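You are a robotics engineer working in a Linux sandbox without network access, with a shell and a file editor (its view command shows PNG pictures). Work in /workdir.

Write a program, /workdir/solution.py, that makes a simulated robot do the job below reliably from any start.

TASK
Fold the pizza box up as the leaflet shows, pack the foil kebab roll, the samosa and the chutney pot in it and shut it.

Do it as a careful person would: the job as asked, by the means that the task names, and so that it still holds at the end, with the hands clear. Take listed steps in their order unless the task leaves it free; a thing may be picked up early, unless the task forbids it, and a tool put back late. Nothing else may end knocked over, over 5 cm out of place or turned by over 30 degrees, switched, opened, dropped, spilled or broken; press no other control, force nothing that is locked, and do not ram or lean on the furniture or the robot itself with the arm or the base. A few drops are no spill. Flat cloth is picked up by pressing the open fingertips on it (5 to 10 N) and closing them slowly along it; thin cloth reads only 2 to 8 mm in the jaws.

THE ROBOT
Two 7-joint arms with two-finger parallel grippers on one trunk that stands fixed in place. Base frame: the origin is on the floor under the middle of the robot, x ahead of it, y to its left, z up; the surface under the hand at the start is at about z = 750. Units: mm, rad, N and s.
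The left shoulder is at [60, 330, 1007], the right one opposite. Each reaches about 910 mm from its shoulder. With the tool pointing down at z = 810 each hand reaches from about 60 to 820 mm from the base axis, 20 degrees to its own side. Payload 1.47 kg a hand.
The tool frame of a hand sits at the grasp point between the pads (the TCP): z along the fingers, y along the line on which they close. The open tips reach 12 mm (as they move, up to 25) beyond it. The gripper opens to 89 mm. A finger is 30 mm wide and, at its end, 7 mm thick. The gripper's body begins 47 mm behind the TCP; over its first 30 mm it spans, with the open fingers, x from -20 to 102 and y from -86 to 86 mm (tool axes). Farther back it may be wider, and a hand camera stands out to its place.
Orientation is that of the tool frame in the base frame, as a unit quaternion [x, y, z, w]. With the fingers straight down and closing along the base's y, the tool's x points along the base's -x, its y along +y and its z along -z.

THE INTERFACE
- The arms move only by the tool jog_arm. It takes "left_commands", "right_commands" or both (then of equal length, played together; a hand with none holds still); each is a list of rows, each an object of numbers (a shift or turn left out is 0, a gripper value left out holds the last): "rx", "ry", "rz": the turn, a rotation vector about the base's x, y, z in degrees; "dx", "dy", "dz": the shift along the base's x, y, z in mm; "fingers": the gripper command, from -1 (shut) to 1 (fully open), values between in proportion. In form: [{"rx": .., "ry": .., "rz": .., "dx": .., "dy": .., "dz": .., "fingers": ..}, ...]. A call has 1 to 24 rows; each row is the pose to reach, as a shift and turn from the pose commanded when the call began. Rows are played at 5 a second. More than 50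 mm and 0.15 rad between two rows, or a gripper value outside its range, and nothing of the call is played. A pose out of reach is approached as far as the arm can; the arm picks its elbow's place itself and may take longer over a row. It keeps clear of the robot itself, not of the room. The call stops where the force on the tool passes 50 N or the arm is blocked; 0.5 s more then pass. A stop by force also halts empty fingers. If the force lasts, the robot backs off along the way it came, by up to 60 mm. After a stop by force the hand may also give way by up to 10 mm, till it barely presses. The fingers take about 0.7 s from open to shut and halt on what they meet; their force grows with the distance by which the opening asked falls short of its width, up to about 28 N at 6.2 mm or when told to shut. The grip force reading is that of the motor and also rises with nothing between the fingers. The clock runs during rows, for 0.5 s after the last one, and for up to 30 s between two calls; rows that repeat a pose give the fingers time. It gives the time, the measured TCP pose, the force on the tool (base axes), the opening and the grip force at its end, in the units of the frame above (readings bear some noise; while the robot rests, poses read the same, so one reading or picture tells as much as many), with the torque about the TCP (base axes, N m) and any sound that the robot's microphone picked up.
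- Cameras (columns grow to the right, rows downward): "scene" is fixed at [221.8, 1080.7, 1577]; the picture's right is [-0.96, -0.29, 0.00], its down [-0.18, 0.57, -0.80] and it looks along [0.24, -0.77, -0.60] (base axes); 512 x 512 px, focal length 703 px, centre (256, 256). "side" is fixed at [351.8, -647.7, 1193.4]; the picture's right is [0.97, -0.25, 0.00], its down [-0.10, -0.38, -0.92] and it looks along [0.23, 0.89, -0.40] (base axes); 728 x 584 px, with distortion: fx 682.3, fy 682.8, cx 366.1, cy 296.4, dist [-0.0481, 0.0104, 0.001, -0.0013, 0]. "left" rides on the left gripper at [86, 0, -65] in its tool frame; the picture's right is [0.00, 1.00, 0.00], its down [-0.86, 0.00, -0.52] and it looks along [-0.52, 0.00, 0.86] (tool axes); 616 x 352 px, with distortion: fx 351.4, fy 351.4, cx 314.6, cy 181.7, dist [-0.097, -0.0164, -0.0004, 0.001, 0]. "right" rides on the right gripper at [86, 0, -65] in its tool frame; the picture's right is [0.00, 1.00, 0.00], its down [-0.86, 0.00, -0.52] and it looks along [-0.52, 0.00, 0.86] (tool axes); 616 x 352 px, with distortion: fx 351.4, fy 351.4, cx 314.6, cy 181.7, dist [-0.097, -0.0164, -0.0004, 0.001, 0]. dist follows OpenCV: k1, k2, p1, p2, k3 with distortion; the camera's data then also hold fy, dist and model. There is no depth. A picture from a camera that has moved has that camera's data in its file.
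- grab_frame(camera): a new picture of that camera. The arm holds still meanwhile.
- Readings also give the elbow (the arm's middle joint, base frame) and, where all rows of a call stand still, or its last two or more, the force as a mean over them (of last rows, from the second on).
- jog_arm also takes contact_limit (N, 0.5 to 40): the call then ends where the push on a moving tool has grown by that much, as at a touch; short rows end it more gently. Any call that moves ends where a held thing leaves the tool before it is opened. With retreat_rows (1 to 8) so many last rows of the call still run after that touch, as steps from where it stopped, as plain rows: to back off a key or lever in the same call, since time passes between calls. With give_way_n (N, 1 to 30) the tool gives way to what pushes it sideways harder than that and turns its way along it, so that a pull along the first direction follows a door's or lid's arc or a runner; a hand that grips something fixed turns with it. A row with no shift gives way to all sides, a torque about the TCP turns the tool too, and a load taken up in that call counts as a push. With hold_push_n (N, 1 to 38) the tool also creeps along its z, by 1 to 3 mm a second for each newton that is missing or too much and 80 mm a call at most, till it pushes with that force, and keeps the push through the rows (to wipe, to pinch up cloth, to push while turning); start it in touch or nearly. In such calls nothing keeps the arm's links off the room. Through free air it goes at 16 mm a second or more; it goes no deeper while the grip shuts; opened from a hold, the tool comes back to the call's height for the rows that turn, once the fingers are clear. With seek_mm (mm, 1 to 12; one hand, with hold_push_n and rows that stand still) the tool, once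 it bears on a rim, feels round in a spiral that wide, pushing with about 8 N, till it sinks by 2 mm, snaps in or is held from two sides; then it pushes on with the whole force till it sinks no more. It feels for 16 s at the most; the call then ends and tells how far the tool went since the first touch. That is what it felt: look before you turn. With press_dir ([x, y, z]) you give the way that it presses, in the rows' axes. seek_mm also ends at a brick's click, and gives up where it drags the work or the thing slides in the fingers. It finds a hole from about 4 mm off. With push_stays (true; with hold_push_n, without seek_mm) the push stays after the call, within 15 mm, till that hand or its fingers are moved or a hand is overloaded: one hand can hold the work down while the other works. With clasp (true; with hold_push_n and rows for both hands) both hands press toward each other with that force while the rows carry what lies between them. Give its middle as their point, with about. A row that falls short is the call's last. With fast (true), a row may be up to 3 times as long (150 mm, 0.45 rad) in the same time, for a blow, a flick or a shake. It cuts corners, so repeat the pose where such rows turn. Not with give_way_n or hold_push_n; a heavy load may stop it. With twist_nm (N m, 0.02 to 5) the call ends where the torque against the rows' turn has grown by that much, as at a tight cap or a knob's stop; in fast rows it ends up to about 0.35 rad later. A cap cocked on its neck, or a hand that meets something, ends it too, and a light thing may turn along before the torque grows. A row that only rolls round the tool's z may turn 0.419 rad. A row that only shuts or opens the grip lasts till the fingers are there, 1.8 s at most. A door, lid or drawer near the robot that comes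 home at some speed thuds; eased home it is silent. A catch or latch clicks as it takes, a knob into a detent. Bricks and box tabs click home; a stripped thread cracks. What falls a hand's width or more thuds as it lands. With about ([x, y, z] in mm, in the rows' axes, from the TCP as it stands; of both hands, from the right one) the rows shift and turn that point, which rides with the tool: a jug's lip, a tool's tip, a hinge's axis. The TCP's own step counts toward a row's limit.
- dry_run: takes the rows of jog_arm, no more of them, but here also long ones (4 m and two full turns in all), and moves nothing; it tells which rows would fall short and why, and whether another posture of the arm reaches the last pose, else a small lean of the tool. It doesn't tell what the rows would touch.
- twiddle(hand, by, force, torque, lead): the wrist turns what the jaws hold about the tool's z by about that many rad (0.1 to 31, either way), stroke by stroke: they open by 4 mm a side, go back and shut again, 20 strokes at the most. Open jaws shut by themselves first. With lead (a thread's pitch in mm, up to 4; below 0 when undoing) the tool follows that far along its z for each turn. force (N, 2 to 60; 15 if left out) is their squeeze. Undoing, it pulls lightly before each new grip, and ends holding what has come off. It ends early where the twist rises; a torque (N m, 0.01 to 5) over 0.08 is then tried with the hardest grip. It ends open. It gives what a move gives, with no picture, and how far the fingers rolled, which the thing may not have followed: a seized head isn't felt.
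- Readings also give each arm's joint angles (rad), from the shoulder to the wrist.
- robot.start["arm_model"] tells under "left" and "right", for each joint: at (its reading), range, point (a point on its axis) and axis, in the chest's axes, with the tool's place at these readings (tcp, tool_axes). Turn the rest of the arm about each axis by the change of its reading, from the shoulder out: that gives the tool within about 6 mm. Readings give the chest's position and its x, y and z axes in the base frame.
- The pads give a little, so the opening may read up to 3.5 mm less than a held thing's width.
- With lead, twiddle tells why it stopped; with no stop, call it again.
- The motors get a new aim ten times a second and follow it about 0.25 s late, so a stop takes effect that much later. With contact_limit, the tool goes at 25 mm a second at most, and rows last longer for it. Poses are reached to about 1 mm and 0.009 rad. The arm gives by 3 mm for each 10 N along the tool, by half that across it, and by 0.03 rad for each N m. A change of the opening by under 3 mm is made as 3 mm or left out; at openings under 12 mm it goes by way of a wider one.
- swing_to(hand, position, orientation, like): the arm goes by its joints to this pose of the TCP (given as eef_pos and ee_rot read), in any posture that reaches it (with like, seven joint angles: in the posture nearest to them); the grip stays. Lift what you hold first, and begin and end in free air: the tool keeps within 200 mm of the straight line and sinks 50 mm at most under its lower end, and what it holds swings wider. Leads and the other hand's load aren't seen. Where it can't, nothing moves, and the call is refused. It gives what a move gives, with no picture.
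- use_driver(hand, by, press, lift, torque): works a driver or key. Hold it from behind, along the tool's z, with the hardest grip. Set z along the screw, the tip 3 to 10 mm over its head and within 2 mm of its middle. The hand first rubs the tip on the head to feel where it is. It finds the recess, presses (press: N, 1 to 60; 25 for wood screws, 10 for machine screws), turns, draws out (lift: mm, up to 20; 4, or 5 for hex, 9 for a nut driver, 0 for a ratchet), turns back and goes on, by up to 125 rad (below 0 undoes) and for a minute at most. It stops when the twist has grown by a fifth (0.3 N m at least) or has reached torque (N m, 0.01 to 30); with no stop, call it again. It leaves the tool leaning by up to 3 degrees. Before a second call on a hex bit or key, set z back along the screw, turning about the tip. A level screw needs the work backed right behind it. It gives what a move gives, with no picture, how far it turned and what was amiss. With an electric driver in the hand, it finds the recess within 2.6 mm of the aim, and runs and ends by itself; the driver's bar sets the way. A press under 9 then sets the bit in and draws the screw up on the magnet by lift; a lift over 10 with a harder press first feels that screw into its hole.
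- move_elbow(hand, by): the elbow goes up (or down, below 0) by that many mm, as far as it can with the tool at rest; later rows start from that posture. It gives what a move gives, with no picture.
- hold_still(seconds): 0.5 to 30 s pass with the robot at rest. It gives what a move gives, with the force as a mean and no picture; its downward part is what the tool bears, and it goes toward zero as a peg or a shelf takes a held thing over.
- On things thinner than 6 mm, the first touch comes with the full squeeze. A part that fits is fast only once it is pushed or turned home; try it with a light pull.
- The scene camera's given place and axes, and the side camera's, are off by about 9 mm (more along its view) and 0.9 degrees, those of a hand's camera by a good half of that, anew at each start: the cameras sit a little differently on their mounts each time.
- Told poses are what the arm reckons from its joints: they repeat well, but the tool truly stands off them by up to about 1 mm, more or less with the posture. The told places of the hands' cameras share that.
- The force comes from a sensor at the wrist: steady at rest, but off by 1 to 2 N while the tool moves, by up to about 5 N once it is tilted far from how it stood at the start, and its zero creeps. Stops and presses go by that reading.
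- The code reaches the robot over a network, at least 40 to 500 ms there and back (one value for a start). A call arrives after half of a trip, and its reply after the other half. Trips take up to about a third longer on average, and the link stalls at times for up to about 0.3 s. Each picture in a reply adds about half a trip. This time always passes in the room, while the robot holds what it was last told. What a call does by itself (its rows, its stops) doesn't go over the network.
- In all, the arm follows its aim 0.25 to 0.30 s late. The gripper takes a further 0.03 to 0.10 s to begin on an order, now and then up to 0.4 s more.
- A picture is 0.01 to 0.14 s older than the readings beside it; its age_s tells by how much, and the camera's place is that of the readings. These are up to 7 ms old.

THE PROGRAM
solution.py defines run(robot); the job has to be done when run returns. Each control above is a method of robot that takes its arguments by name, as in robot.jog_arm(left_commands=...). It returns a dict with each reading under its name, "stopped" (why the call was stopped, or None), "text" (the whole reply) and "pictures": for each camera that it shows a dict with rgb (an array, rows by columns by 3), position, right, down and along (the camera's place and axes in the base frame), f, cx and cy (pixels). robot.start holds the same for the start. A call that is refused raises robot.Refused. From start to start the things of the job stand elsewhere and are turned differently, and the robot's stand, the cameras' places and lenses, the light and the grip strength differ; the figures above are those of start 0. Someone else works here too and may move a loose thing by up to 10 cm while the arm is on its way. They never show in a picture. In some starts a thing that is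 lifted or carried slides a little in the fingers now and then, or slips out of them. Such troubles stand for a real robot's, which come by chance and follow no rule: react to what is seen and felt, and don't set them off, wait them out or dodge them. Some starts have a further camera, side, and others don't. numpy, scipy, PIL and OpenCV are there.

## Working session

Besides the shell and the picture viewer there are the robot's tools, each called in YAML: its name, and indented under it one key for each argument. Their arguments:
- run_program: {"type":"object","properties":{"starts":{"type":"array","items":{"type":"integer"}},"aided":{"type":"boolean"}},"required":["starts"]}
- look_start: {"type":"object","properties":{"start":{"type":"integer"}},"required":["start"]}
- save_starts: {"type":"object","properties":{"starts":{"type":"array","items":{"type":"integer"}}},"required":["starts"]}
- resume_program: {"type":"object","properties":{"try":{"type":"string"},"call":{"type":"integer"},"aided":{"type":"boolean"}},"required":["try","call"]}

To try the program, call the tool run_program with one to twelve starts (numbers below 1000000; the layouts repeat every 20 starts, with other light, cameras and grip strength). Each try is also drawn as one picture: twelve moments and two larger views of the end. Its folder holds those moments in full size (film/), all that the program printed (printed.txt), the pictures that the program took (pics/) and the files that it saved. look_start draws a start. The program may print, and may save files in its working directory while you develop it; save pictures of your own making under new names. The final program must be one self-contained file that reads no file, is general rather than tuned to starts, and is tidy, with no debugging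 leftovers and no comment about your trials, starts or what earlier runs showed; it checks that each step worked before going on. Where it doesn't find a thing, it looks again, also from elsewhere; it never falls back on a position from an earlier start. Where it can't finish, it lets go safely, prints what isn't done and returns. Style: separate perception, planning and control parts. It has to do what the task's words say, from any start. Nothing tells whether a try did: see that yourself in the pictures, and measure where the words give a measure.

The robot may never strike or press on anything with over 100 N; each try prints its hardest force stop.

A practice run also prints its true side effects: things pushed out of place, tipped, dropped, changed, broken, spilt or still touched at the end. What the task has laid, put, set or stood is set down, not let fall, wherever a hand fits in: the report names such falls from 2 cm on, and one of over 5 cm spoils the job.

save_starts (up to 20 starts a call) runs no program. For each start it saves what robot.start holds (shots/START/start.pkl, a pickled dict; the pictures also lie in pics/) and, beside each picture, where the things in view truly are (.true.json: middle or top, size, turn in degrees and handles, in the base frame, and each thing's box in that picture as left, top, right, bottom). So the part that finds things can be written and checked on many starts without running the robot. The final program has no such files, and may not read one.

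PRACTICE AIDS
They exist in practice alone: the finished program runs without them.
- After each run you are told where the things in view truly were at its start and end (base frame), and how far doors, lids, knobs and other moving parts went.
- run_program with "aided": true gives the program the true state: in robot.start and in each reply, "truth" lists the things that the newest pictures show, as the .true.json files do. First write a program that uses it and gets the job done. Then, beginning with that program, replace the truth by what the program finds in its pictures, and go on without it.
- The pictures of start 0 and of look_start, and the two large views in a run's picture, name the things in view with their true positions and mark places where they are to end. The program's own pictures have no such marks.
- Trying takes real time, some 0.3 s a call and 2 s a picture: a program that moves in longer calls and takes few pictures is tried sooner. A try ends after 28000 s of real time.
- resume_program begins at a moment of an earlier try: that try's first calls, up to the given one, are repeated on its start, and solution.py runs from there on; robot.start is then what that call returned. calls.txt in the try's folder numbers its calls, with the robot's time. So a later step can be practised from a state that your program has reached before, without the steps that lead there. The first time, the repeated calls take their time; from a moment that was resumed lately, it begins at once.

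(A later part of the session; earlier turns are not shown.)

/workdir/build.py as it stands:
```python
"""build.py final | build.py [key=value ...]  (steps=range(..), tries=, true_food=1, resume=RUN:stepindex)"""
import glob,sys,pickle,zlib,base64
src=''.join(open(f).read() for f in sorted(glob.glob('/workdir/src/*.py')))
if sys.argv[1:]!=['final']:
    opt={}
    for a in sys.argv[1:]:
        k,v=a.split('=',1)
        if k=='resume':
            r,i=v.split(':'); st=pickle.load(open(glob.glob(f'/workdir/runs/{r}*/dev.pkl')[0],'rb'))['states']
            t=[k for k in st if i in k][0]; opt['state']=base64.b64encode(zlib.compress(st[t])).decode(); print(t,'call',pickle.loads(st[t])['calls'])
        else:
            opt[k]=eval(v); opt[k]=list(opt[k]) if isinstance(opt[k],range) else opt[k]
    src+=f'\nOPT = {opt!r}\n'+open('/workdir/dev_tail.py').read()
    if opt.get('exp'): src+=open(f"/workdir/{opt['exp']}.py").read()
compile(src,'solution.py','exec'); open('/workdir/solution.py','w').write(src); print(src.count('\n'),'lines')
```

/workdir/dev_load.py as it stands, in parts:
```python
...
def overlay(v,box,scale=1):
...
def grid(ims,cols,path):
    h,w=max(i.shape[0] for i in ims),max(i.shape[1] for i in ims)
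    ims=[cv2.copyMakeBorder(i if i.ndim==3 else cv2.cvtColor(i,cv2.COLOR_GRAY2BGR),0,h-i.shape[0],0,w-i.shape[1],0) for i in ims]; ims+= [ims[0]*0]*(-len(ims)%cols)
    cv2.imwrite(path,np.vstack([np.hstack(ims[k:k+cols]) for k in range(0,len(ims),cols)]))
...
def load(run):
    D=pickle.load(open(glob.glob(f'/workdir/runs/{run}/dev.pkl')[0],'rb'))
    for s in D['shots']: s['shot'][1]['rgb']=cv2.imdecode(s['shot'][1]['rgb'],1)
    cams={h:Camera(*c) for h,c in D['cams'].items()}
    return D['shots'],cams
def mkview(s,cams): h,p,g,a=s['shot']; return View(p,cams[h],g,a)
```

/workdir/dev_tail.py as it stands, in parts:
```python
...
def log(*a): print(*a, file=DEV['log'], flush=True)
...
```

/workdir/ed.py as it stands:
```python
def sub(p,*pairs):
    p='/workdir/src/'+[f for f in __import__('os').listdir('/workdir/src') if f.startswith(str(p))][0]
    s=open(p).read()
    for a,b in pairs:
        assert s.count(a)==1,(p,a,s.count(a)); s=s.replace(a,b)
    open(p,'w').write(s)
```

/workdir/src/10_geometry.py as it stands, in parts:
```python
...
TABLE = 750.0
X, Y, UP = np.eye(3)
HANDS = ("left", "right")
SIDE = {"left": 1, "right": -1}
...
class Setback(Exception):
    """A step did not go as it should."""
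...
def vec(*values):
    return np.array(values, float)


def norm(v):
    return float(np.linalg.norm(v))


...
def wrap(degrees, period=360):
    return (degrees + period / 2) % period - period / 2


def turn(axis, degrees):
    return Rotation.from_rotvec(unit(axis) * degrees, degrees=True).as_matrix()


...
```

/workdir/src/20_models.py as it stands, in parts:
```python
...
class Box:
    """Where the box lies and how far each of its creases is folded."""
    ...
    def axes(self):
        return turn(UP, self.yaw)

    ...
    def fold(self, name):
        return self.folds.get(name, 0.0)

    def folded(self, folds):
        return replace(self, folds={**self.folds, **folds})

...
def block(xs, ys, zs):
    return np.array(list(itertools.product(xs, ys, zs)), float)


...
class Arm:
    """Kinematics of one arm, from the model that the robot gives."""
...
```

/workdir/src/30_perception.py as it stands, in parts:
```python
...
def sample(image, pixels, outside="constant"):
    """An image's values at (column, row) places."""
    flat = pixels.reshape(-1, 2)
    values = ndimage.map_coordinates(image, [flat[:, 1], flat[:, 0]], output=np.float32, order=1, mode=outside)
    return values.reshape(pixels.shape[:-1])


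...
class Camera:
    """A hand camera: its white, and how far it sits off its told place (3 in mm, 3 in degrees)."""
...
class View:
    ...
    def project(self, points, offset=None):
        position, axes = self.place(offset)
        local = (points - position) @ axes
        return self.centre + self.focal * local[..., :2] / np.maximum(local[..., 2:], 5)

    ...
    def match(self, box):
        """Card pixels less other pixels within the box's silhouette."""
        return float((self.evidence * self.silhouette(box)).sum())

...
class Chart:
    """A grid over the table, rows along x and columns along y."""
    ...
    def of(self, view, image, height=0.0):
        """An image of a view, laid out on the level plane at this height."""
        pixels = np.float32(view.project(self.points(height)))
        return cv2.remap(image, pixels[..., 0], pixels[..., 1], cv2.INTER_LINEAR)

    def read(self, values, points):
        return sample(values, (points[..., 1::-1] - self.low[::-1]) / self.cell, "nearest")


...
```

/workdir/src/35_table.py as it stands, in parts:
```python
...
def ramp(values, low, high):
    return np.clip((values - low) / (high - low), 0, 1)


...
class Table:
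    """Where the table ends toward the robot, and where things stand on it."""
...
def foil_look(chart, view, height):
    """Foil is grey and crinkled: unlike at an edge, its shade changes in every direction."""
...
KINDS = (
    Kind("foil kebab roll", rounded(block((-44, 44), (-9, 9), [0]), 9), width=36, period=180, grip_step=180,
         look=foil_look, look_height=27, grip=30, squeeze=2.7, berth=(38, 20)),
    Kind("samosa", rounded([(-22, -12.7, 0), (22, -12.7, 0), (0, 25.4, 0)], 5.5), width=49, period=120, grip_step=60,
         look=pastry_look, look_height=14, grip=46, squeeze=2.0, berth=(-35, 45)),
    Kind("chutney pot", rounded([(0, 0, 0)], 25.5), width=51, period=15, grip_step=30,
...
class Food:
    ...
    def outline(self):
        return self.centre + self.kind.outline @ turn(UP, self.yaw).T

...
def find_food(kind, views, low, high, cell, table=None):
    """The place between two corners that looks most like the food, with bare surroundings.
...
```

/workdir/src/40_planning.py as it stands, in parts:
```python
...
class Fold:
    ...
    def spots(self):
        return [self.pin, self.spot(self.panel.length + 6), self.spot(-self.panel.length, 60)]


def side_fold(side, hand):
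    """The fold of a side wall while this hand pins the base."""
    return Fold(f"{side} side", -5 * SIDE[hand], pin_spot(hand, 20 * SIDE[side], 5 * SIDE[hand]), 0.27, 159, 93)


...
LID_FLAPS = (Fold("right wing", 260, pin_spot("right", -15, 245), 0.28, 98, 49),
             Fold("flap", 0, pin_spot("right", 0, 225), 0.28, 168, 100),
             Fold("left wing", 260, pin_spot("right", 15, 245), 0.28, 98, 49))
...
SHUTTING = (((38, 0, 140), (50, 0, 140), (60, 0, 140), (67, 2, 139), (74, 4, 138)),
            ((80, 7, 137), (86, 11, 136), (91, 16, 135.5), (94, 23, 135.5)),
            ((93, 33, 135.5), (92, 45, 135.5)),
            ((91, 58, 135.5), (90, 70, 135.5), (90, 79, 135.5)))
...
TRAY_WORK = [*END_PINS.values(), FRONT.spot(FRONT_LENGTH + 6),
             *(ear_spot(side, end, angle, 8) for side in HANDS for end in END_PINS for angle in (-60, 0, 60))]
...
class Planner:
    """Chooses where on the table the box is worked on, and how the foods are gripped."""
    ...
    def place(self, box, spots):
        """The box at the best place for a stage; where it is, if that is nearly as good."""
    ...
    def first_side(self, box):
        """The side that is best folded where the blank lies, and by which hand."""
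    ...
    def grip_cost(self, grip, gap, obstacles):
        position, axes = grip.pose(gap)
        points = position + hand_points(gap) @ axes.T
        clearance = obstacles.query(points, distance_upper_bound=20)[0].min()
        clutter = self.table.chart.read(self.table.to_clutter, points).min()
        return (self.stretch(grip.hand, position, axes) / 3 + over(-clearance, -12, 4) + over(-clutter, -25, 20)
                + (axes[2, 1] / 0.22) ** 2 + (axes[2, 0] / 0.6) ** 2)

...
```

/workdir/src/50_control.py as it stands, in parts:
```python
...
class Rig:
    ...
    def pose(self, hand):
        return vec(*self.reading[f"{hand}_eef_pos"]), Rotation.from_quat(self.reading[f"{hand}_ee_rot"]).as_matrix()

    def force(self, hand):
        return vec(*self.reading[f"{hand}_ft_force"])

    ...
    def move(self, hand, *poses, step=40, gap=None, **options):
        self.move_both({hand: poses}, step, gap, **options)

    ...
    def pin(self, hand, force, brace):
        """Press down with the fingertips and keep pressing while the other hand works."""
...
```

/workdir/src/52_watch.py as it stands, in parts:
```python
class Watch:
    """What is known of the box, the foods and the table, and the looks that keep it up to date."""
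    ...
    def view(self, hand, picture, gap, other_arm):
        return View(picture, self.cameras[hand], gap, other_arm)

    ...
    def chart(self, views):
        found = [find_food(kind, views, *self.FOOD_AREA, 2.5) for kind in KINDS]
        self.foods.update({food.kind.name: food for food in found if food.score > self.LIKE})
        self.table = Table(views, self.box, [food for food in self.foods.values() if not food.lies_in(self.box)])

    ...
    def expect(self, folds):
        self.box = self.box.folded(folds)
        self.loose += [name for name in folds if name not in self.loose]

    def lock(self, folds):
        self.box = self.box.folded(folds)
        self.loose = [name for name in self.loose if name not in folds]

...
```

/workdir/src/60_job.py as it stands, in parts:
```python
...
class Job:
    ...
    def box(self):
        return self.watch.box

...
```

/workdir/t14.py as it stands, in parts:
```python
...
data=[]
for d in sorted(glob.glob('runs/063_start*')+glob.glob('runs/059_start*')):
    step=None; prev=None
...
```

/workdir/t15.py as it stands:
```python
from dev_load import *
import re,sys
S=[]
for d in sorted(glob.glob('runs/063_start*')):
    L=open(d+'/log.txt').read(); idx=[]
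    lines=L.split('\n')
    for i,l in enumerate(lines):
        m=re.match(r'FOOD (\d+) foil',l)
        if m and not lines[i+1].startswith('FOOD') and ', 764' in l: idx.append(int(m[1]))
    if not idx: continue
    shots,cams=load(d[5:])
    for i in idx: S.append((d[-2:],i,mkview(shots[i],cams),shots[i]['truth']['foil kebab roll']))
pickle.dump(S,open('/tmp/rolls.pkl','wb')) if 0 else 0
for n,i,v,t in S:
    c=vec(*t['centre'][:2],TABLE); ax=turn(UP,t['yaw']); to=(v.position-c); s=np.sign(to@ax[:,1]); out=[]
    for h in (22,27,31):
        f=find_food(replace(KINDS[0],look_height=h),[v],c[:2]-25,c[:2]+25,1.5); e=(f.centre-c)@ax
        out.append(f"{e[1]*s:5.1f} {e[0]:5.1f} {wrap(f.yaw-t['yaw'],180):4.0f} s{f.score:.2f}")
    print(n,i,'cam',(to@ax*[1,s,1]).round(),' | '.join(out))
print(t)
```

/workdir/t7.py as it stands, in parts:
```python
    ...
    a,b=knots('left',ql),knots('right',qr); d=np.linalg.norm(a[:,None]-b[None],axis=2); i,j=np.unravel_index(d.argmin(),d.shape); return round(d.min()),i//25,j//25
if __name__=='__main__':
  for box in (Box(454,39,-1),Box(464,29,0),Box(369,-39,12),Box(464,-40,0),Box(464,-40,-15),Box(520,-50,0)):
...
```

```bash
cd /workdir && sed -i 's/v.position/v.told[0]/' t15.py && python3 t15.py
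```

```text
10 49 cam [-76.  36. 255.]   1.3  -2.2   -4 s0.67 |   1.8  -3.6   -1 s0.68 |   2.3  -5.0   -1 s0.69
10 50 cam [-78.  37. 159.]  -0.2   2.1    1 s0.67 |   1.3  -2.2    1 s0.68 |   2.3  -5.0    1 s0.68
10 60 cam [-74.  34. 255.]   0.4 -23.6   -3 s0.66 |   0.9 -25.0   -3 s0.65 |   1.1  -5.5   -0 s0.64
10 61 cam [-95.  34. 160.]   0.8   7.3   -0 s0.61 |   1.9   4.6   -0 s0.62 |   0.7 -28.3   -0 s0.60
12 49 cam [ 66.  30. 259.]   2.1   1.9    0 s0.70 |   2.1   1.9    0 s0.70 |   2.2   3.4    0 s0.69
12 50 cam [ 71.  36. 163.]   0.4  -1.0   -2 s0.70 |   2.1   1.9   -2 s0.72 |   3.7   3.2   -4 s0.73
t3 57 cam [ 99.  24. 241.]   1.2   2.6    4 s0.78 |   2.1   4.5    4 s0.80 |   1.6   5.9    4 s0.80
t3 58 cam [ 99.  22. 146.]   0.8  -0.8   -0 s0.65 |   2.1   4.5   -0 s0.68 |   2.5   7.8   -0 s0.71
t4 65 cam [-94.  30. 241.]   6.4  -1.1  -10 s0.59 |   4.6  -2.2   -5 s0.60 |   4.2  -3.6   -3 s0.61
t4 66 cam [-95.  20. 148.]   3.9   1.1   -5 s0.58 |   8.6  -4.7    4 s0.59 |   9.3  -8.0    4 s0.61
t4 73 cam [-101.   25.  235.]  -0.9   0.7    4 s0.55 |   1.4  -2.9    4 s0.57 |   8.8  -4.4   -5 s0.58
t4 74 cam [-94.  34. 145.]   5.3 -20.6  -10 s0.50 |   8.5  -5.9   -3 s0.53 |   9.6  -7.7   -3 s0.55
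t6 49 cam [-94.  26. 240.]  -0.4  -4.1    4 s0.66 |   1.3  -5.4    4 s0.68 |   1.5  -6.9    4 s0.70
t6 50 cam [-99.  33. 143.]  -1.7   4.8   -1 s0.66 |  -0.9  -1.1   -1 s0.65 |  -0.0  -7.1   -1 s0.64
t7 49 cam [-73.  33. 250.]   3.5   0.1    1 s0.65 |   3.4  -1.4    1 s0.67 |   3.1  -4.3   -2 s0.67
t7 50 cam [-90.  34. 147.]   1.2   6.4    3 s0.62 |   3.1  -4.3    3 s0.61 |   4.1  -9.0    3 s0.61
t7 57 cam [-89.  36. 240.]  -1.2  -0.8    1 s0.63 |  -0.2  -4.0    1 s0.65 |   1.0  -5.8    1 s0.67
t7 58 cam [-94.  30. 146.]  -0.9   0.7    1 s0.55 |   1.3  -4.3    4 s0.57 |   2.0  -9.0    4 s0.57
t8 49 cam [-81.  31. 248.]   2.8  -3.5   -4 s0.64 |   2.8  -3.5   -2 s0.66 |   3.1  -5.0   -2 s0.67
t8 50 cam [-83.  29. 155.]   0.1   2.1    3 s0.69 |   1.0  -2.3    3 s0.69 |   1.9  -6.7    3 s0.70
{'name': 'foil kebab roll', 'centre': [718.0, 53.0, 764.0], 'size': [105.0, 36.0, 28.0], 'yaw': -102.0, 'tilt': 0, 'foot_top_z': [750.0, 778.0]}
```

```bash
cd /workdir && cat > t16.py <<'E'
from dev_load import *
ims=[]
for run,ids in (('063_start4',(65,66,74)),('063_start10',(60,61)),('063_start7',(50,))):
    shots,cams=load(run)
    for i in ids:
        v=mkview(shots[i],cams); t=shots[i]['truth']['foil kebab roll']; c=vec(*t['centre'][:2])
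        ch=Chart(c-90,c+90,1.5); rgb=ch.of(v,overlay(v,None),24); lk=foil_look(ch,v,24)
        o=(Food(KINDS[0],vec(*c,TABLE),t['yaw']).outline()[:,1::-1]-ch.low[::-1])/1.5
        for im in (rgb,np.uint8(np.dstack([lk]*3)*255)):
            im=cv2.resize(im,None,fx=2,fy=2,interpolation=cv2.INTER_CUBIC); cv2.polylines(im,[np.int32(o*2+1)],True,(0,0,255)); ims.append(im)
grid(ims,4,'v/r.png')
E
python3 t16.py
```

```text
(no output)
```

View /workdir/v/r.png

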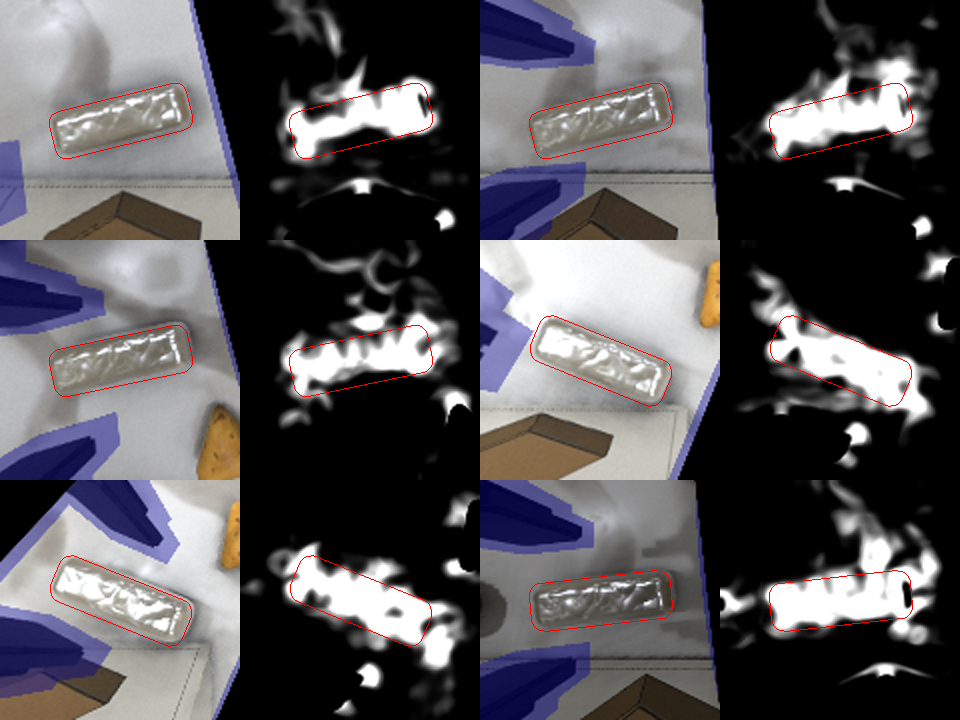

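```bash
cd /workdir && cat > t17.py <<'E'
from dev_load import *
import re,os
if not os.path.exists('/tmp/rolls.pkl'):
    S=[]
    for d in sorted(glob.glob('runs/063_start*')+glob.glob('runs/060_start*')+glob.glob('runs/059_start*')):
        lines=open(d+'/log.txt').read().split('\n'); idx=[]
        for i,l in enumerate(lines):
            m=re.match(r'FOOD (\d+) foil',l)
            if m and not lines[i+1].startswith('FOOD') and ', 764' in l: idx.append(int(m[1]))
        if not idx: continue
        shots,cams=load(d[5:])
        for i in idx: S.append((d[5:],i,shots[i],{h:(c.white,c.offset) for h,c in cams.items()}))
    pickle.dump(S,open('/tmp/rolls.pkl','wb'))
S=[(n,i,mkview(s,{h:Camera(*c) for h,c in cams.items()}),s['truth']['foil kebab roll']) for n,i,s,cams in pickle.load(open('/tmp/rolls.pkl','rb'))]
def trim(food,view,h):
    """slide the outline onto the edges"""
    light=cv2.GaussianBlur(view.light,(0,0),1.0)
    best=None
    sides=[(block(np.linspace(-44,44,23),[s*18],[h]),s*Y,1) for s in (-1,1)]+[(block([s*52.5],np.linspace(-10,10,7),[h]),s*X,.4) for s in (-1,1)]
    shifts=block(np.arange(-30,31,1.5),np.arange(-12,12.1,1),[0])
    for yaw in food.yaw+np.arange(-12,12.1,1.5):
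        R=turn(UP,yaw); sc=0
        for pts,n,w in sides:
            a,b=(view.project(food.centre+(shifts[:,None]+pts+k*n)@R.T) for k in (-2,2))
            d=np.clip(sample(light,b)-sample(light,a),-.15,.15)*(sample(view.seen,b)>.9)
            sc=sc+w*np.abs(d.mean(1))
        if best is None or sc.max()>best[0]: best=sc.max(),replace(food,centre=food.centre+R@shifts[sc.argmax()],yaw=yaw)
    return best[1]
def mk(lo,hi,bl=4):
    def look(chart, view, height):
        def blur(image, width): return cv2.GaussianBlur(image, (0, 0), width / chart.cell)
        clear = blur(chart.of(view, view.seen, height), 2) > 0.98
        x, y = np.gradient(blur(chart.of(view, view.light, height), 1.2), chart.cell) * clear
        xx, xy, yy = blur(x * x, bl), blur(x * y, bl), blur(y * y, bl)
        least, most = (np.sqrt(np.maximum((xx + yy) / 2 + sign * np.hypot((xx - yy) / 2, xy), 1e-9)) for sign in (-1, 1))
        tint = np.linalg.norm(blur(chart.of(view, view.colour, height), 2), axis=2)
        return ramp(least, lo, hi) * ramp(least / most, 0.2, 0.4) * ramp(tint, 0.26, 0.16)
    return look
if __name__=='__main__':
  def ev(name,fn):
    E=[]
    for n,i,v,t in S:
        c=vec(*t['centre'][:2],TABLE); ax=turn(UP,t['yaw']); f=fn(v,c); e=(f.centre-c)@ax
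        E.append((e[1],e[0],wrap(f.yaw-t['yaw'],180),f.score))
    E=np.array(E); print(name,'mean',E.mean(0),'rms',np.sqrt((E**2).mean(0))[:3],'max',np.abs(E).max(0)[:3],'min score',E[:,3].min().round(2))
  print(len(S))
  for lo,hi,h in ((.004,.016,27),(.004,.016,23),(.008,.03,24),(.008,.04,24),(.012,.05,24)):
    ev((lo,hi,h),lambda v,c:find_food(replace(KINDS[0],look=mk(lo,hi),look_height=h),[v],c[:2]-25,c[:2]+25,1.5))
  for h in (14,18,22):
    ev(('trim',h),lambda v,c:trim(find_food(replace(KINDS[0],look_height=24),[v],c[:2]-25,c[:2]+25,1.5),v,h))
E
python3 t17.py
```

```text
34
(0.004, 0.016, 27) mean [-1.8  -2.25  0.13  0.66] rms [2.87 5.46 2.35] max [ 8.61 24.97  5.  ] min score 0.53
(0.004, 0.016, 23) mean [-0.92 -0.6  -0.26  0.65] rms [2.39 4.85 2.8 ] max [ 6.77 23.58  9.5 ] min score 0.49
(0.008, 0.03, 24) mean [-1.18 -0.71 -0.2   0.66] rms [2.07 1.96 2.06] max [7.31 4.56 5.25] min score 0.47
(0.008, 0.04, 24) mean [-1.18 -0.71 -0.4   0.58] rms [2.07 1.96 2.18] max [7.31 4.56 5.25] min score 0.38
(0.012, 0.05, 24) mean [-1.1  -0.96 -0.73  0.48] rms [2.12 1.91 2.17] max [7.62 4.19 7.25] min score 0.29
('trim', 14) mean [-0.97  3.72  0.02  0.65] rms [4.07 7.69 3.11] max [ 9.04 19.57 12.  ] min score 0.5
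('trim', 18) mean [-1.38  1.84 -0.42  0.65] rms [4.33 4.27 2.07] max [ 8.73 11.25  5.  ] min score 0.5
('trim', 22) mean [-1.14  0.51 -0.42  0.65] rms [4.86 3.21 1.81] max [11.57  8.5   3.75] min score 0.5
```

```bash
cd /workdir && cat > t18.py <<'E'
from t17 import *
def mk2(a,b,rad):
    def look(chart, view, height):
        def blur(image, width): return cv2.GaussianBlur(image, (0, 0), width / chart.cell)
        clear = blur(chart.of(view, view.seen, height), 2) > 0.98
        x, y = np.gradient(blur(chart.of(view, view.light, height), 1.2), chart.cell) * clear
        xx, xy, yy = blur(x * x, 4), blur(x * y, 4), blur(y * y, 4)
        least, most = (np.sqrt(np.maximum((xx + yy) / 2 + sign * np.hypot((xx - yy) / 2, xy), 1e-9)) for sign in (-1, 1))
        tint = np.linalg.norm(blur(chart.of(view, view.colour, height), 2), axis=2)
        near=ndimage.maximum_filter(least,int(2*rad/chart.cell)+1)
        return ramp(least, .004, .016) * ramp(least/near,a,b)* ramp(least / most, 0.2, 0.4) * ramp(tint, 0.26, 0.16)
    return look
SV=[]
for d in sorted(glob.glob('runs/063_start*')+glob.glob('runs/059_start*')):
    shots,cams=load(d[5:]); SV.append((d,[mkview(s,cams) for s in shots[:8]],shots[7]['truth']['foil kebab roll']))
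def ev(name,kind):
    E=[]
    for n,i,v,t in S:
        c=vec(*t['centre'][:2],TABLE); ax=turn(UP,t['yaw']); f=find_food(kind,[v],c[:2]-25,c[:2]+25,1.5); e=(f.centre-c)@ax
        E.append((e[1],e[0],wrap(f.yaw-t['yaw'],180),f.score))
    E=np.array(E); print(name,'rms',np.sqrt((E**2).mean(0))[:3],'max',np.abs(E).max(0)[:3],'min score',E[:,3].min().round(2),end=' | ')
    E=[]
    for d,vs,t in SV:
        f=find_food(kind,vs,*Watch.FOOD_AREA,2.5); E.append((norm(f.centre[:2]-t['centre'][:2]),f.score))
    E=np.array(E); print('survey err',E[:,0].max().round(),'min score',np.sort(E[:,1])[:3])
ev('old',replace(KINDS[0],look_height=24))
ev('hi',replace(KINDS[0],look=mk(.006,.024),look_height=24))
for a,b,r in ((.1,.4,25),(.15,.5,25),(.2,.5,15)): ev((a,b,r),replace(KINDS[0],look=mk2(a,b,r),look_height=24))
E
python3 t18.py
```

```text
old rms [2.43 6.3  2.29] max [ 7.93 24.97  4.25] min score 0.5 | survey err 5.0 min score [0.45 0.45 0.46]
hi rms [2.21 1.86 1.98] max [6.15 4.56 5.  ] min score 0.51 | survey err 3.0 min score [0.46 0.46 0.47]
(0.1, 0.4, 25) rms [2.08 1.9  1.58] max [5.34 4.56 4.25] min score 0.54 | survey err 4.0 min score [0.49 0.49 0.5 ]
(0.15, 0.5, 25) rms [2.08 1.82 1.65] max [5.34 4.   4.25] min score 0.49 | survey err 4.0 min score [0.47 0.47 0.47]
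(0.2, 0.5, 15) rms [2.1  2.09 2.21] max [5.62 5.45 5.25] min score 0.48 | survey err 3.0 min score [0.47 0.47 0.48]
```

```bash
cd /workdir && python3 - <<'E'
from ed import sub
sub('35',('''    return ramp(least, 0.004, 0.016) * ramp(least / most, 0.2, 0.4) * ramp(tint, 0.26, 0.16)
''','''    crinkled = ramp(least, 0.004, 0.016) * ramp(least / ndimage.maximum_filter(least, int(50 / chart.cell)), 0.1, 0.4)
    return crinkled * ramp(least / most, 0.2, 0.4) * ramp(tint, 0.26, 0.16)
'''),('look_height=27','look_height=24'),
('''    berth: tuple        # its place in the box
''','''    berth: tuple        # its place in the box

    @property
    def wide(self):
        """The opening with which the jaws come down on it."""
        return self.width + 22
'''))
sub('40',('self.grip_cost(grip, kind.width + 20, obstacles)','self.grip_cost(grip, kind.wide, obstacles)'))
sub('55',('''        rig, hand, wide = self.rig, self.hand, self.kind.width + 20
        rig.move(hand, take.pose(wide, back=55), gap=wide)
        rig.move(hand, take.pose(wide), step=6, contact_limit=4)
''','''        rig, hand, wide = self.rig, self.hand, self.kind.wide
        rig.move(hand, take.pose(wide, back=55), gap=wide)
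        rig.move(hand, take.pose(wide, back=5), step=6, contact_limit=4)
'''))
sub('60',('gap = kind.width + 20','gap = kind.wide'),
('''        watch.lock({"left wing": 90, "right wing": 90, "flap": 100})
        for stretch in SHUTTING:
            if any((rig.force(hand) - zero[hand]) @ self.box.axes[:, 0] * SIDE[hand] < 1 for hand in HANDS):
                raise Setback("a wing slipped from the fingers")
''','''        for stretch in SHUTTING:
            if any((rig.force(hand) - zero[hand]) @ self.box.axes[:, 0] * SIDE[hand] < 1 for hand in HANDS):
                watch.expect({fold.name: fold.rest for fold in LID_FLAPS})
                raise Setback("a wing slipped from the fingers")
            watch.lock({"left wing": 90, "right wing": 90, "flap": 100})
'''))
E
cat > t19.py <<'E'
from dev_load import *
import re,time
for d in sorted(glob.glob('runs/063_start*')+glob.glob('runs/059_start*')):
    D=pickle.load(open(d+'/dev.pkl','rb')); s=pickle.loads(list(D['states'].values())[1])
    t=Table.__new__(Table); t.chart=Chart((150,-600),(950,800),2.5); t.edge=s['table'][0]
    t.to_clutter,t.to_things=(np.float32(ndimage.distance_transform_edt(m==0)*2.5) for m in s['table'][1:])
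    P=Planner({h:Arm(h,s['arm']) for h in HANDS},t); box=Box(*s['box']); t0=time.time(); f=P.first_side(box)
    other='left' if f.name=='right side' else 'right'
    g=P.place(box.folded({f.name:90}),TRAY_WORK+side_fold(other,other).spots())
    print(d[5:],round(box.x),round(box.y),round(box.yaw),'edge',t.edge,f.name,'pin',f.pin.hand,'->',g.x,g.y,g.yaw,round(time.time()-t0,1))
E
python3 t19.py
```

```text
059_start0 503 50 15 edge 350.0 left side pin left -> 466.0 140.0 0 0.2
059_start1 376 47 10 edge 255.0 left side pin right -> 411.0 92.0 8 0.2
059_start14 438 -134 19 edge 300.0 right side pin left -> 416.0 44.0 4 0.2
059_start5 582 153 32 edge 397.5 left side pin left -> 513.5 76.0 4 0.2
063_start10 530 85 1 edge 400.0 left side pin left -> 508.0 108.0 0 0.2
063_start11 418 199 12 edge 250.0 right side pin right -> 438.0 148.0 0 0.2
063_start12 559 15 21 edge 350.0 left side pin right -> 458.0 148.0 0 0.2
063_start2 495 -21 1 edge 347.5 left side pin left -> 463.5 140.0 0 0.2
063_start3 466 147 5 edge 300.0 left side pin right -> 440.0 116.0 0 0.2
063_start4 477 22 11 edge 297.5 left side pin left -> 421.5 68.0 4 0.2
063_start6 528 32 14 edge 350.0 left side pin left -> 466.0 124.0 4 0.2
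063_start7 552 -65 18 edge 347.5 left side pin left -> 455.5 116.0 0 0.2
063_start8 491 -9 -5 edge 347.5 left side pin left -> 455.5 140.0 0 0.2
063_start9 553 39 32 edge 400.0 left side pin right -> 508.0 92.0 0 0.2
```

```bash
cd /workdir && python3 build.py tries=3
```

```text
1982 lines
```

run_program:
  starts: [22,29,31,34,33,35,36,37,38,39,21,25]
  aided: true

```text
start 22: the program ran to its end; ended at 760 s after 409 calls; force stops 0; side effects: none; picture: runs/064_start22/film.png
truly, at the start (base frame, mm): pizza box middle [496.0, -21.0, 751.0], turned 1.0 degrees; foil kebab roll middle [710.0, -33.0, 764.0], turned -93.0 degrees; pizza box inside top [496.0, -19.0, 753.0], turned 1.0 degrees; samosa middle [684.0, 210.0, 764.0], turned 135.0 degrees; chutney pot middle [730.0, -138.0, 764.0], turned -68.0 degrees; pizza box wall top middle [500.0, -174.0, 751.0], turned to -0.0 degrees (shut 90.0, open 0.0); pizza box inner wall middle [501.0, -204.0, 751.0], turned to -0.0 degrees (shut 90.0, open 0.0); pizza box front wall middle [499.0, -144.0, 751.0], turned to -0.0 degrees (shut 90.0, open 0.0); toothpick holder middle [429.0, -261.0, 764.0], turned -46.0 degrees; pizza box right front ear middle [617.0, -141.0, 751.0], turned to -0.0 degrees (shut 90.0, open 0.0); pizza box left front ear middle [381.0, -146.0, 751.0], turned to -0.0 degrees (shut 90.0, open 0.0); holder cap middle [404.0, -284.0, 764.0], turned -49.0 degrees; peach saucer middle [595.0, -295.0, 761.0], turned -90.0 degrees; pizza box right side middle [615.0, -18.0, 751.0], turned to 0.0 degrees (shut 90.0, open 0.0); pizza box left side middle [378.0, -24.0, 751.0], turned to 0.0 degrees (shut 90.0, open 0.0); pizza box left lid wing middle [383.0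, 221.0, 751.0], turned to 0.0 degrees (shut 90.0, open 0.0)
truly, at the end (base frame, mm): pizza box middle [454.0, -60.0, 752.0], turned 0.0 degrees; foil kebab roll middle [710.0, -33.0, 764.0], turned -93.0 degrees; pizza box inside top [454.0, -58.0, 753.0], turned 0.0 degrees; samosa middle [684.0, 210.0, 764.0], turned 135.0 degrees; chutney pot middle [730.0, -138.0, 764.0], turned -68.0 degrees; pizza box wall top middle [455.0, -153.0, 804.0], turned to 93.7 degrees (shut 90.0, open 0.0); holder cap middle [405.0, -284.0, 764.0], turned 135.0 degrees; pizza box left front ear middle [392.0, -153.0, 778.0], turned to 89.6 degrees (shut 90.0, open 0.0); toothpick holder middle [429.0, -261.0, 764.0], turned 135.0 degrees; pizza box lid flap middle [453.0, 269.0, 773.0], turned to 98.8 degrees (shut 90.0, open 0.0); pizza box front wall middle [455.0, -157.0, 778.0], turned to 89.5 degrees (shut 90.0, open 0.0); pizza box inner wall middle [455.0, -149.0, 778.0], turned to 85.5 degrees (shut 90.0, open 0.0); pizza box left lid wing middle [345.0, 185.0, 752.0], turned to 0.4 degrees (shut 90.0, open 0.0); pizza box left side middle [363.0, -60.0, 778.0], turned to 90.0 degrees (shut 90.0, open 0.0); curry plate middle [446.0, -417.0, 764.0], turned -50.0 degrees; pizza box right front ear middle [517.0, -153.0, 778.0], turned to 89.6 degrees (shut 90.0, open 0.0)
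truly, parts that move: pizza box wall top turns from 90 (shut) to 0 (open) degrees: -0 at the start, -0 to 97.1 on the way, 93.7 at the end; pizza box inner wall turns from 90 (shut) to 0 (open) degrees: -0 at the start, -0 to 109.8 on the way, 85.5 at the end; pizza box front wall turns from 90 (shut) to 0 (open) degrees: -0 at the start, -0.2 to 90.6 on the way, 89.5 at the end; pizza box right front ear turns from 90 (shut) to 0 (open) degrees: -0 at the start, -76.3 to 149.8 on the way, 89.6 at the end; pizza box left front ear turns from 90 (shut) to 0 (open) degrees: -0 at the start, -76.6 to 151.8 on the way, 89.6 at the end; pizza box right side turns from 90 (shut) to 0 (open) degrees: 0 at the start, 0 to 160.4 on the way, 89.9 at the end; pizza box left side turns from 90 (shut) to 0 (open) degrees: 0 at the start, 0 to 160.5 on the way, 90 at the end; pizza box left lid wing turns from 90 (shut) to 0 (open) degrees: 0 at the start, 0 to 0.4 on the way, 0.4 at the end
Setback in the step 'fold the lid's left wing up': stopped in row 10 (right hand): the arm was blocked; the commanded pose is now the measured one
Setback in the step 'fold the lid's left wing up': stopped in row 10 (right hand): the arm was blocked; the commanded pose is now the measured one
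Setback in the step 'fold the lid's left wing up': stopped in row 10 (right hand): the arm was blocked; the commanded pose is now the measured one
Not done: fold the lid's left wing up; raise the lid; pack the foil kebab roll; pack the samosa; pack the chutney pot; shut the lid

start 29: the program ran to its end; ended at 768 s after 413 calls; force stops 0; side effects: none; picture: runs/064_start29/film.png
truly, at the start (base frame, mm): pizza box middle [553.0, 40.0, 751.0], turned 32.0 degrees; foil kebab roll middle [770.0, 19.0, 764.0], turned -73.0 degrees; pizza box inside top [552.0, 41.0, 753.0], turned 32.0 degrees; samosa middle [772.0, 133.0, 764.0], turned 25.0 degrees; chutney pot middle [761.0, -175.0, 764.0], turned -90.0 degrees; pizza box left front ear middle [516.0, -126.0, 751.0], turned to -0.0 degrees (shut 90.0, open 0.0); toothpick holder middle [479.0, -311.0, 764.0], turned -46.0 degrees; pizza box inner wall middle [648.0, -116.0, 751.0], turned to -0.0 degrees (shut 90.0, open 0.0); pizza box wall top middle [633.0, -91.0, 751.0], turned to -0.0 degrees (shut 90.0, open 0.0); pizza box front wall middle [617.0, -65.0, 751.0], turned to -0.0 degrees (shut 90.0, open 0.0); holder cap middle [454.0, -334.0, 764.0], turned -49.0 degrees; peach saucer middle [645.0, -345.0, 761.0], turned -90.0 degrees; pizza box left side middle [452.0, -22.0, 751.0], turned to 0.0 degrees (shut 90.0, open 0.0); pizza box lid middle [426.0, 245.0, 751.0], turned to 0.0 degrees (shut 90.0, open 0.0); pizza box left lid wing middle [332.0, 192.0, 751.0], turned to 0.0 degrees (shut 90.0, open 0.0); pizza box back wall middle [488.0, 145.0, 751.0], turned to 0.0 degrees (shut 90.0, open 0.0)
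truly, at the end (base frame, mm): pizza box middle [499.0, 0.0, 752.0], turned 1.0 degrees; foil kebab roll middle [770.0, 19.0, 764.0], turned -73.0 degrees; pizza box inside top [499.0, 2.0, 753.0], turned 1.0 degrees; samosa middle [772.0, 133.0, 764.0], turned 25.0 degrees; chutney pot middle [761.0, -175.0, 764.0], turned -90.0 degrees; pizza box left lid wing middle [388.0, 244.0, 752.0], turned to 0.4 degrees (shut 90.0, open 0.0); holder cap middle [454.0, -334.0, 764.0], turned -49.0 degrees; pizza box lid flap middle [495.0, 329.0, 773.0], turned to 100.3 degrees (shut 90.0, open 0.0); toothpick holder middle [479.0, -311.0, 764.0], turned -46.0 degrees; pizza box left front ear middle [438.0, -94.0, 778.0], turned to 89.6 degrees (shut 90.0, open 0.0); pizza box wall top middle [500.0, -93.0, 804.0], turned to 93.8 degrees (shut 90.0, open 0.0); pizza box lid middle [496.0, 242.0, 751.0], turned to 0.0 degrees (shut 90.0, open 0.0); pizza box front wall middle [500.0, -96.0, 778.0], turned to 89.5 degrees (shut 90.0, open 0.0); pizza box inner wall middle [500.0, -89.0, 778.0], turned to 85.4 degrees (shut 90.0, open 0.0); pizza box left back ear middle [435.0, 96.0, 778.0], turned to 84.7 degrees (shut 90.0, open 0.0); curry plate middle [496.0, -467.0, 764.0], turned -50.0 degrees
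truly, parts that move: pizza box left front ear turns from 90 (shut) to 0 (open) degrees: -0 at the start, -72.9 to 153.2 on the way, 89.6 at the end; pizza box inner wall turns from 90 (shut) to 0 (open) degrees: -0 at the start, -0 to 109.6 on the way, 85.4 at the end; pizza box wall top turns from 90 (shut) to 0 (open) degrees: -0 at the start, -0 to 97.7 on the way, 93.8 at the end; pizza box front wall turns from 90 (shut) to 0 (open) degrees: -0 at the start, -0.1 to 90.6 on the way, 89.5 at the end; pizza box left side turns from 90 (shut) to 0 (open) degrees: 0 at the start, 0 to 159.3 on the way, 89.9 at the end; pizza box lid turns from 90 (shut) to 0 (open) degrees: 0 at the start, -0.3 to 0.1 on the way, 0 at the end; pizza box left lid wing turns from 90 (shut) to 0 (open) degrees: 0 at the start, 0 to 0.4 on the way, 0.4 at the end; pizza box back wall turns from 90 (shut) to 0 (open) degrees: 0 at the start, -0.1 to 0.3 on the way, -0.1 at the end
Setback in the step 'fold the lid's left wing up': stopped in row 10 (right hand): the arm was blocked; the commanded pose is now the measured one
Setback in the step 'fold the lid's left wing up': stopped in row 10 (right hand): the arm was blocked; the commanded pose is now the measured one
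Setback in the step 'fold the lid's left wing up': stopped in row 10 (right hand): the arm was blocked; the commanded pose is now the measured one
Not done: fold the lid's left wing up; raise the lid; pack the foil kebab roll; pack the samosa; pack the chutney pot; shut the lid

start 31: the program ran to its end; ended at 391 s after 178 calls; force stops 0; side effects: none; picture: runs/064_start31/film.png
truly, at the start (base frame, mm): pizza box middle [419.0, 198.0, 751.0], turned 11.0 degrees; foil kebab roll middle [636.0, 44.0, 764.0], turned 90.0 degrees; pizza box inside top [419.0, 200.0, 753.0], turned 11.0 degrees; samosa middle [635.0, 178.0, 764.0], turned -11.0 degrees; chutney pot middle [596.0, -63.0, 764.0], turned -40.0 degrees; peach saucer middle [495.0, -195.0, 761.0], turned -90.0 degrees; pizza box inner wall middle [456.0, 19.0, 751.0], turned to -0.0 degrees (shut 90.0, open 0.0); pizza box wall top middle [450.0, 48.0, 751.0], turned to -0.0 degrees (shut 90.0, open 0.0); pizza box back wall middle [395.0, 319.0, 751.0], turned to 0.0 degrees (shut 90.0, open 0.0); toothpick holder middle [329.0, -161.0, 764.0], turned -46.0 degrees; pizza box front wall middle [444.0, 77.0, 751.0], turned to -0.0 degrees (shut 90.0, open 0.0); pizza box left back ear middle [279.0, 295.0, 751.0], turned to 0.0 degrees (shut 90.0, open 0.0); jug lid middle [532.0, -402.0, 970.0], turned 28.0 degrees; pizza box left side middle [304.0, 175.0, 751.0], turned to 0.0 degrees (shut 90.0, open 0.0); holder cap middle [305.0, -184.0, 764.0], turned -49.0 degrees; pizza box right front ear middle [559.0, 101.0, 751.0], turned to -0.0 degrees (shut 90.0, open 0.0)
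truly, at the end (base frame, mm): pizza box middle [478.0, 152.0, 752.0], turned 4.0 degrees; foil kebab roll middle [637.0, 44.0, 764.0], turned 91.0 degrees; pizza box inside top [478.0, 154.0, 753.0], turned 4.0 degrees; samosa middle [635.0, 178.0, 764.0], turned -11.0 degrees; chutney pot middle [599.0, -65.0, 764.0], turned -42.0 degrees; jug lid middle [532.0, -402.0, 970.0], turned 28.0 degrees; pizza box left back ear middle [362.0, 266.0, 773.0], turned to 0.1 degrees (shut 90.0, open 0.0); curry plate middle [346.0, -317.0, 764.0], turned -50.0 degrees; water jug middle [510.0, -414.0, 859.0], turned 28.0 degrees; holder cap middle [305.0, -184.0, 764.0], turned -49.0 degrees; toothpick holder middle [329.0, -161.0, 764.0], turned -46.0 degrees; pizza box left lid wing middle [353.0, 388.0, 752.0], turned to 0.0 degrees (shut 90.0, open 0.0); pizza box lid middle [461.0, 393.0, 751.0], turned to -0.0 degrees (shut 90.0, open 0.0); pizza box back wall middle [469.0, 275.0, 751.0], turned to 0.0 degrees (shut 90.0, open 0.0); pizza box left side middle [370.0, 144.0, 773.0], turned to 52.3 degrees (shut 90.0, open 0.0); peach saucer middle [495.0, -195.0, 761.0], turned -90.0 degrees
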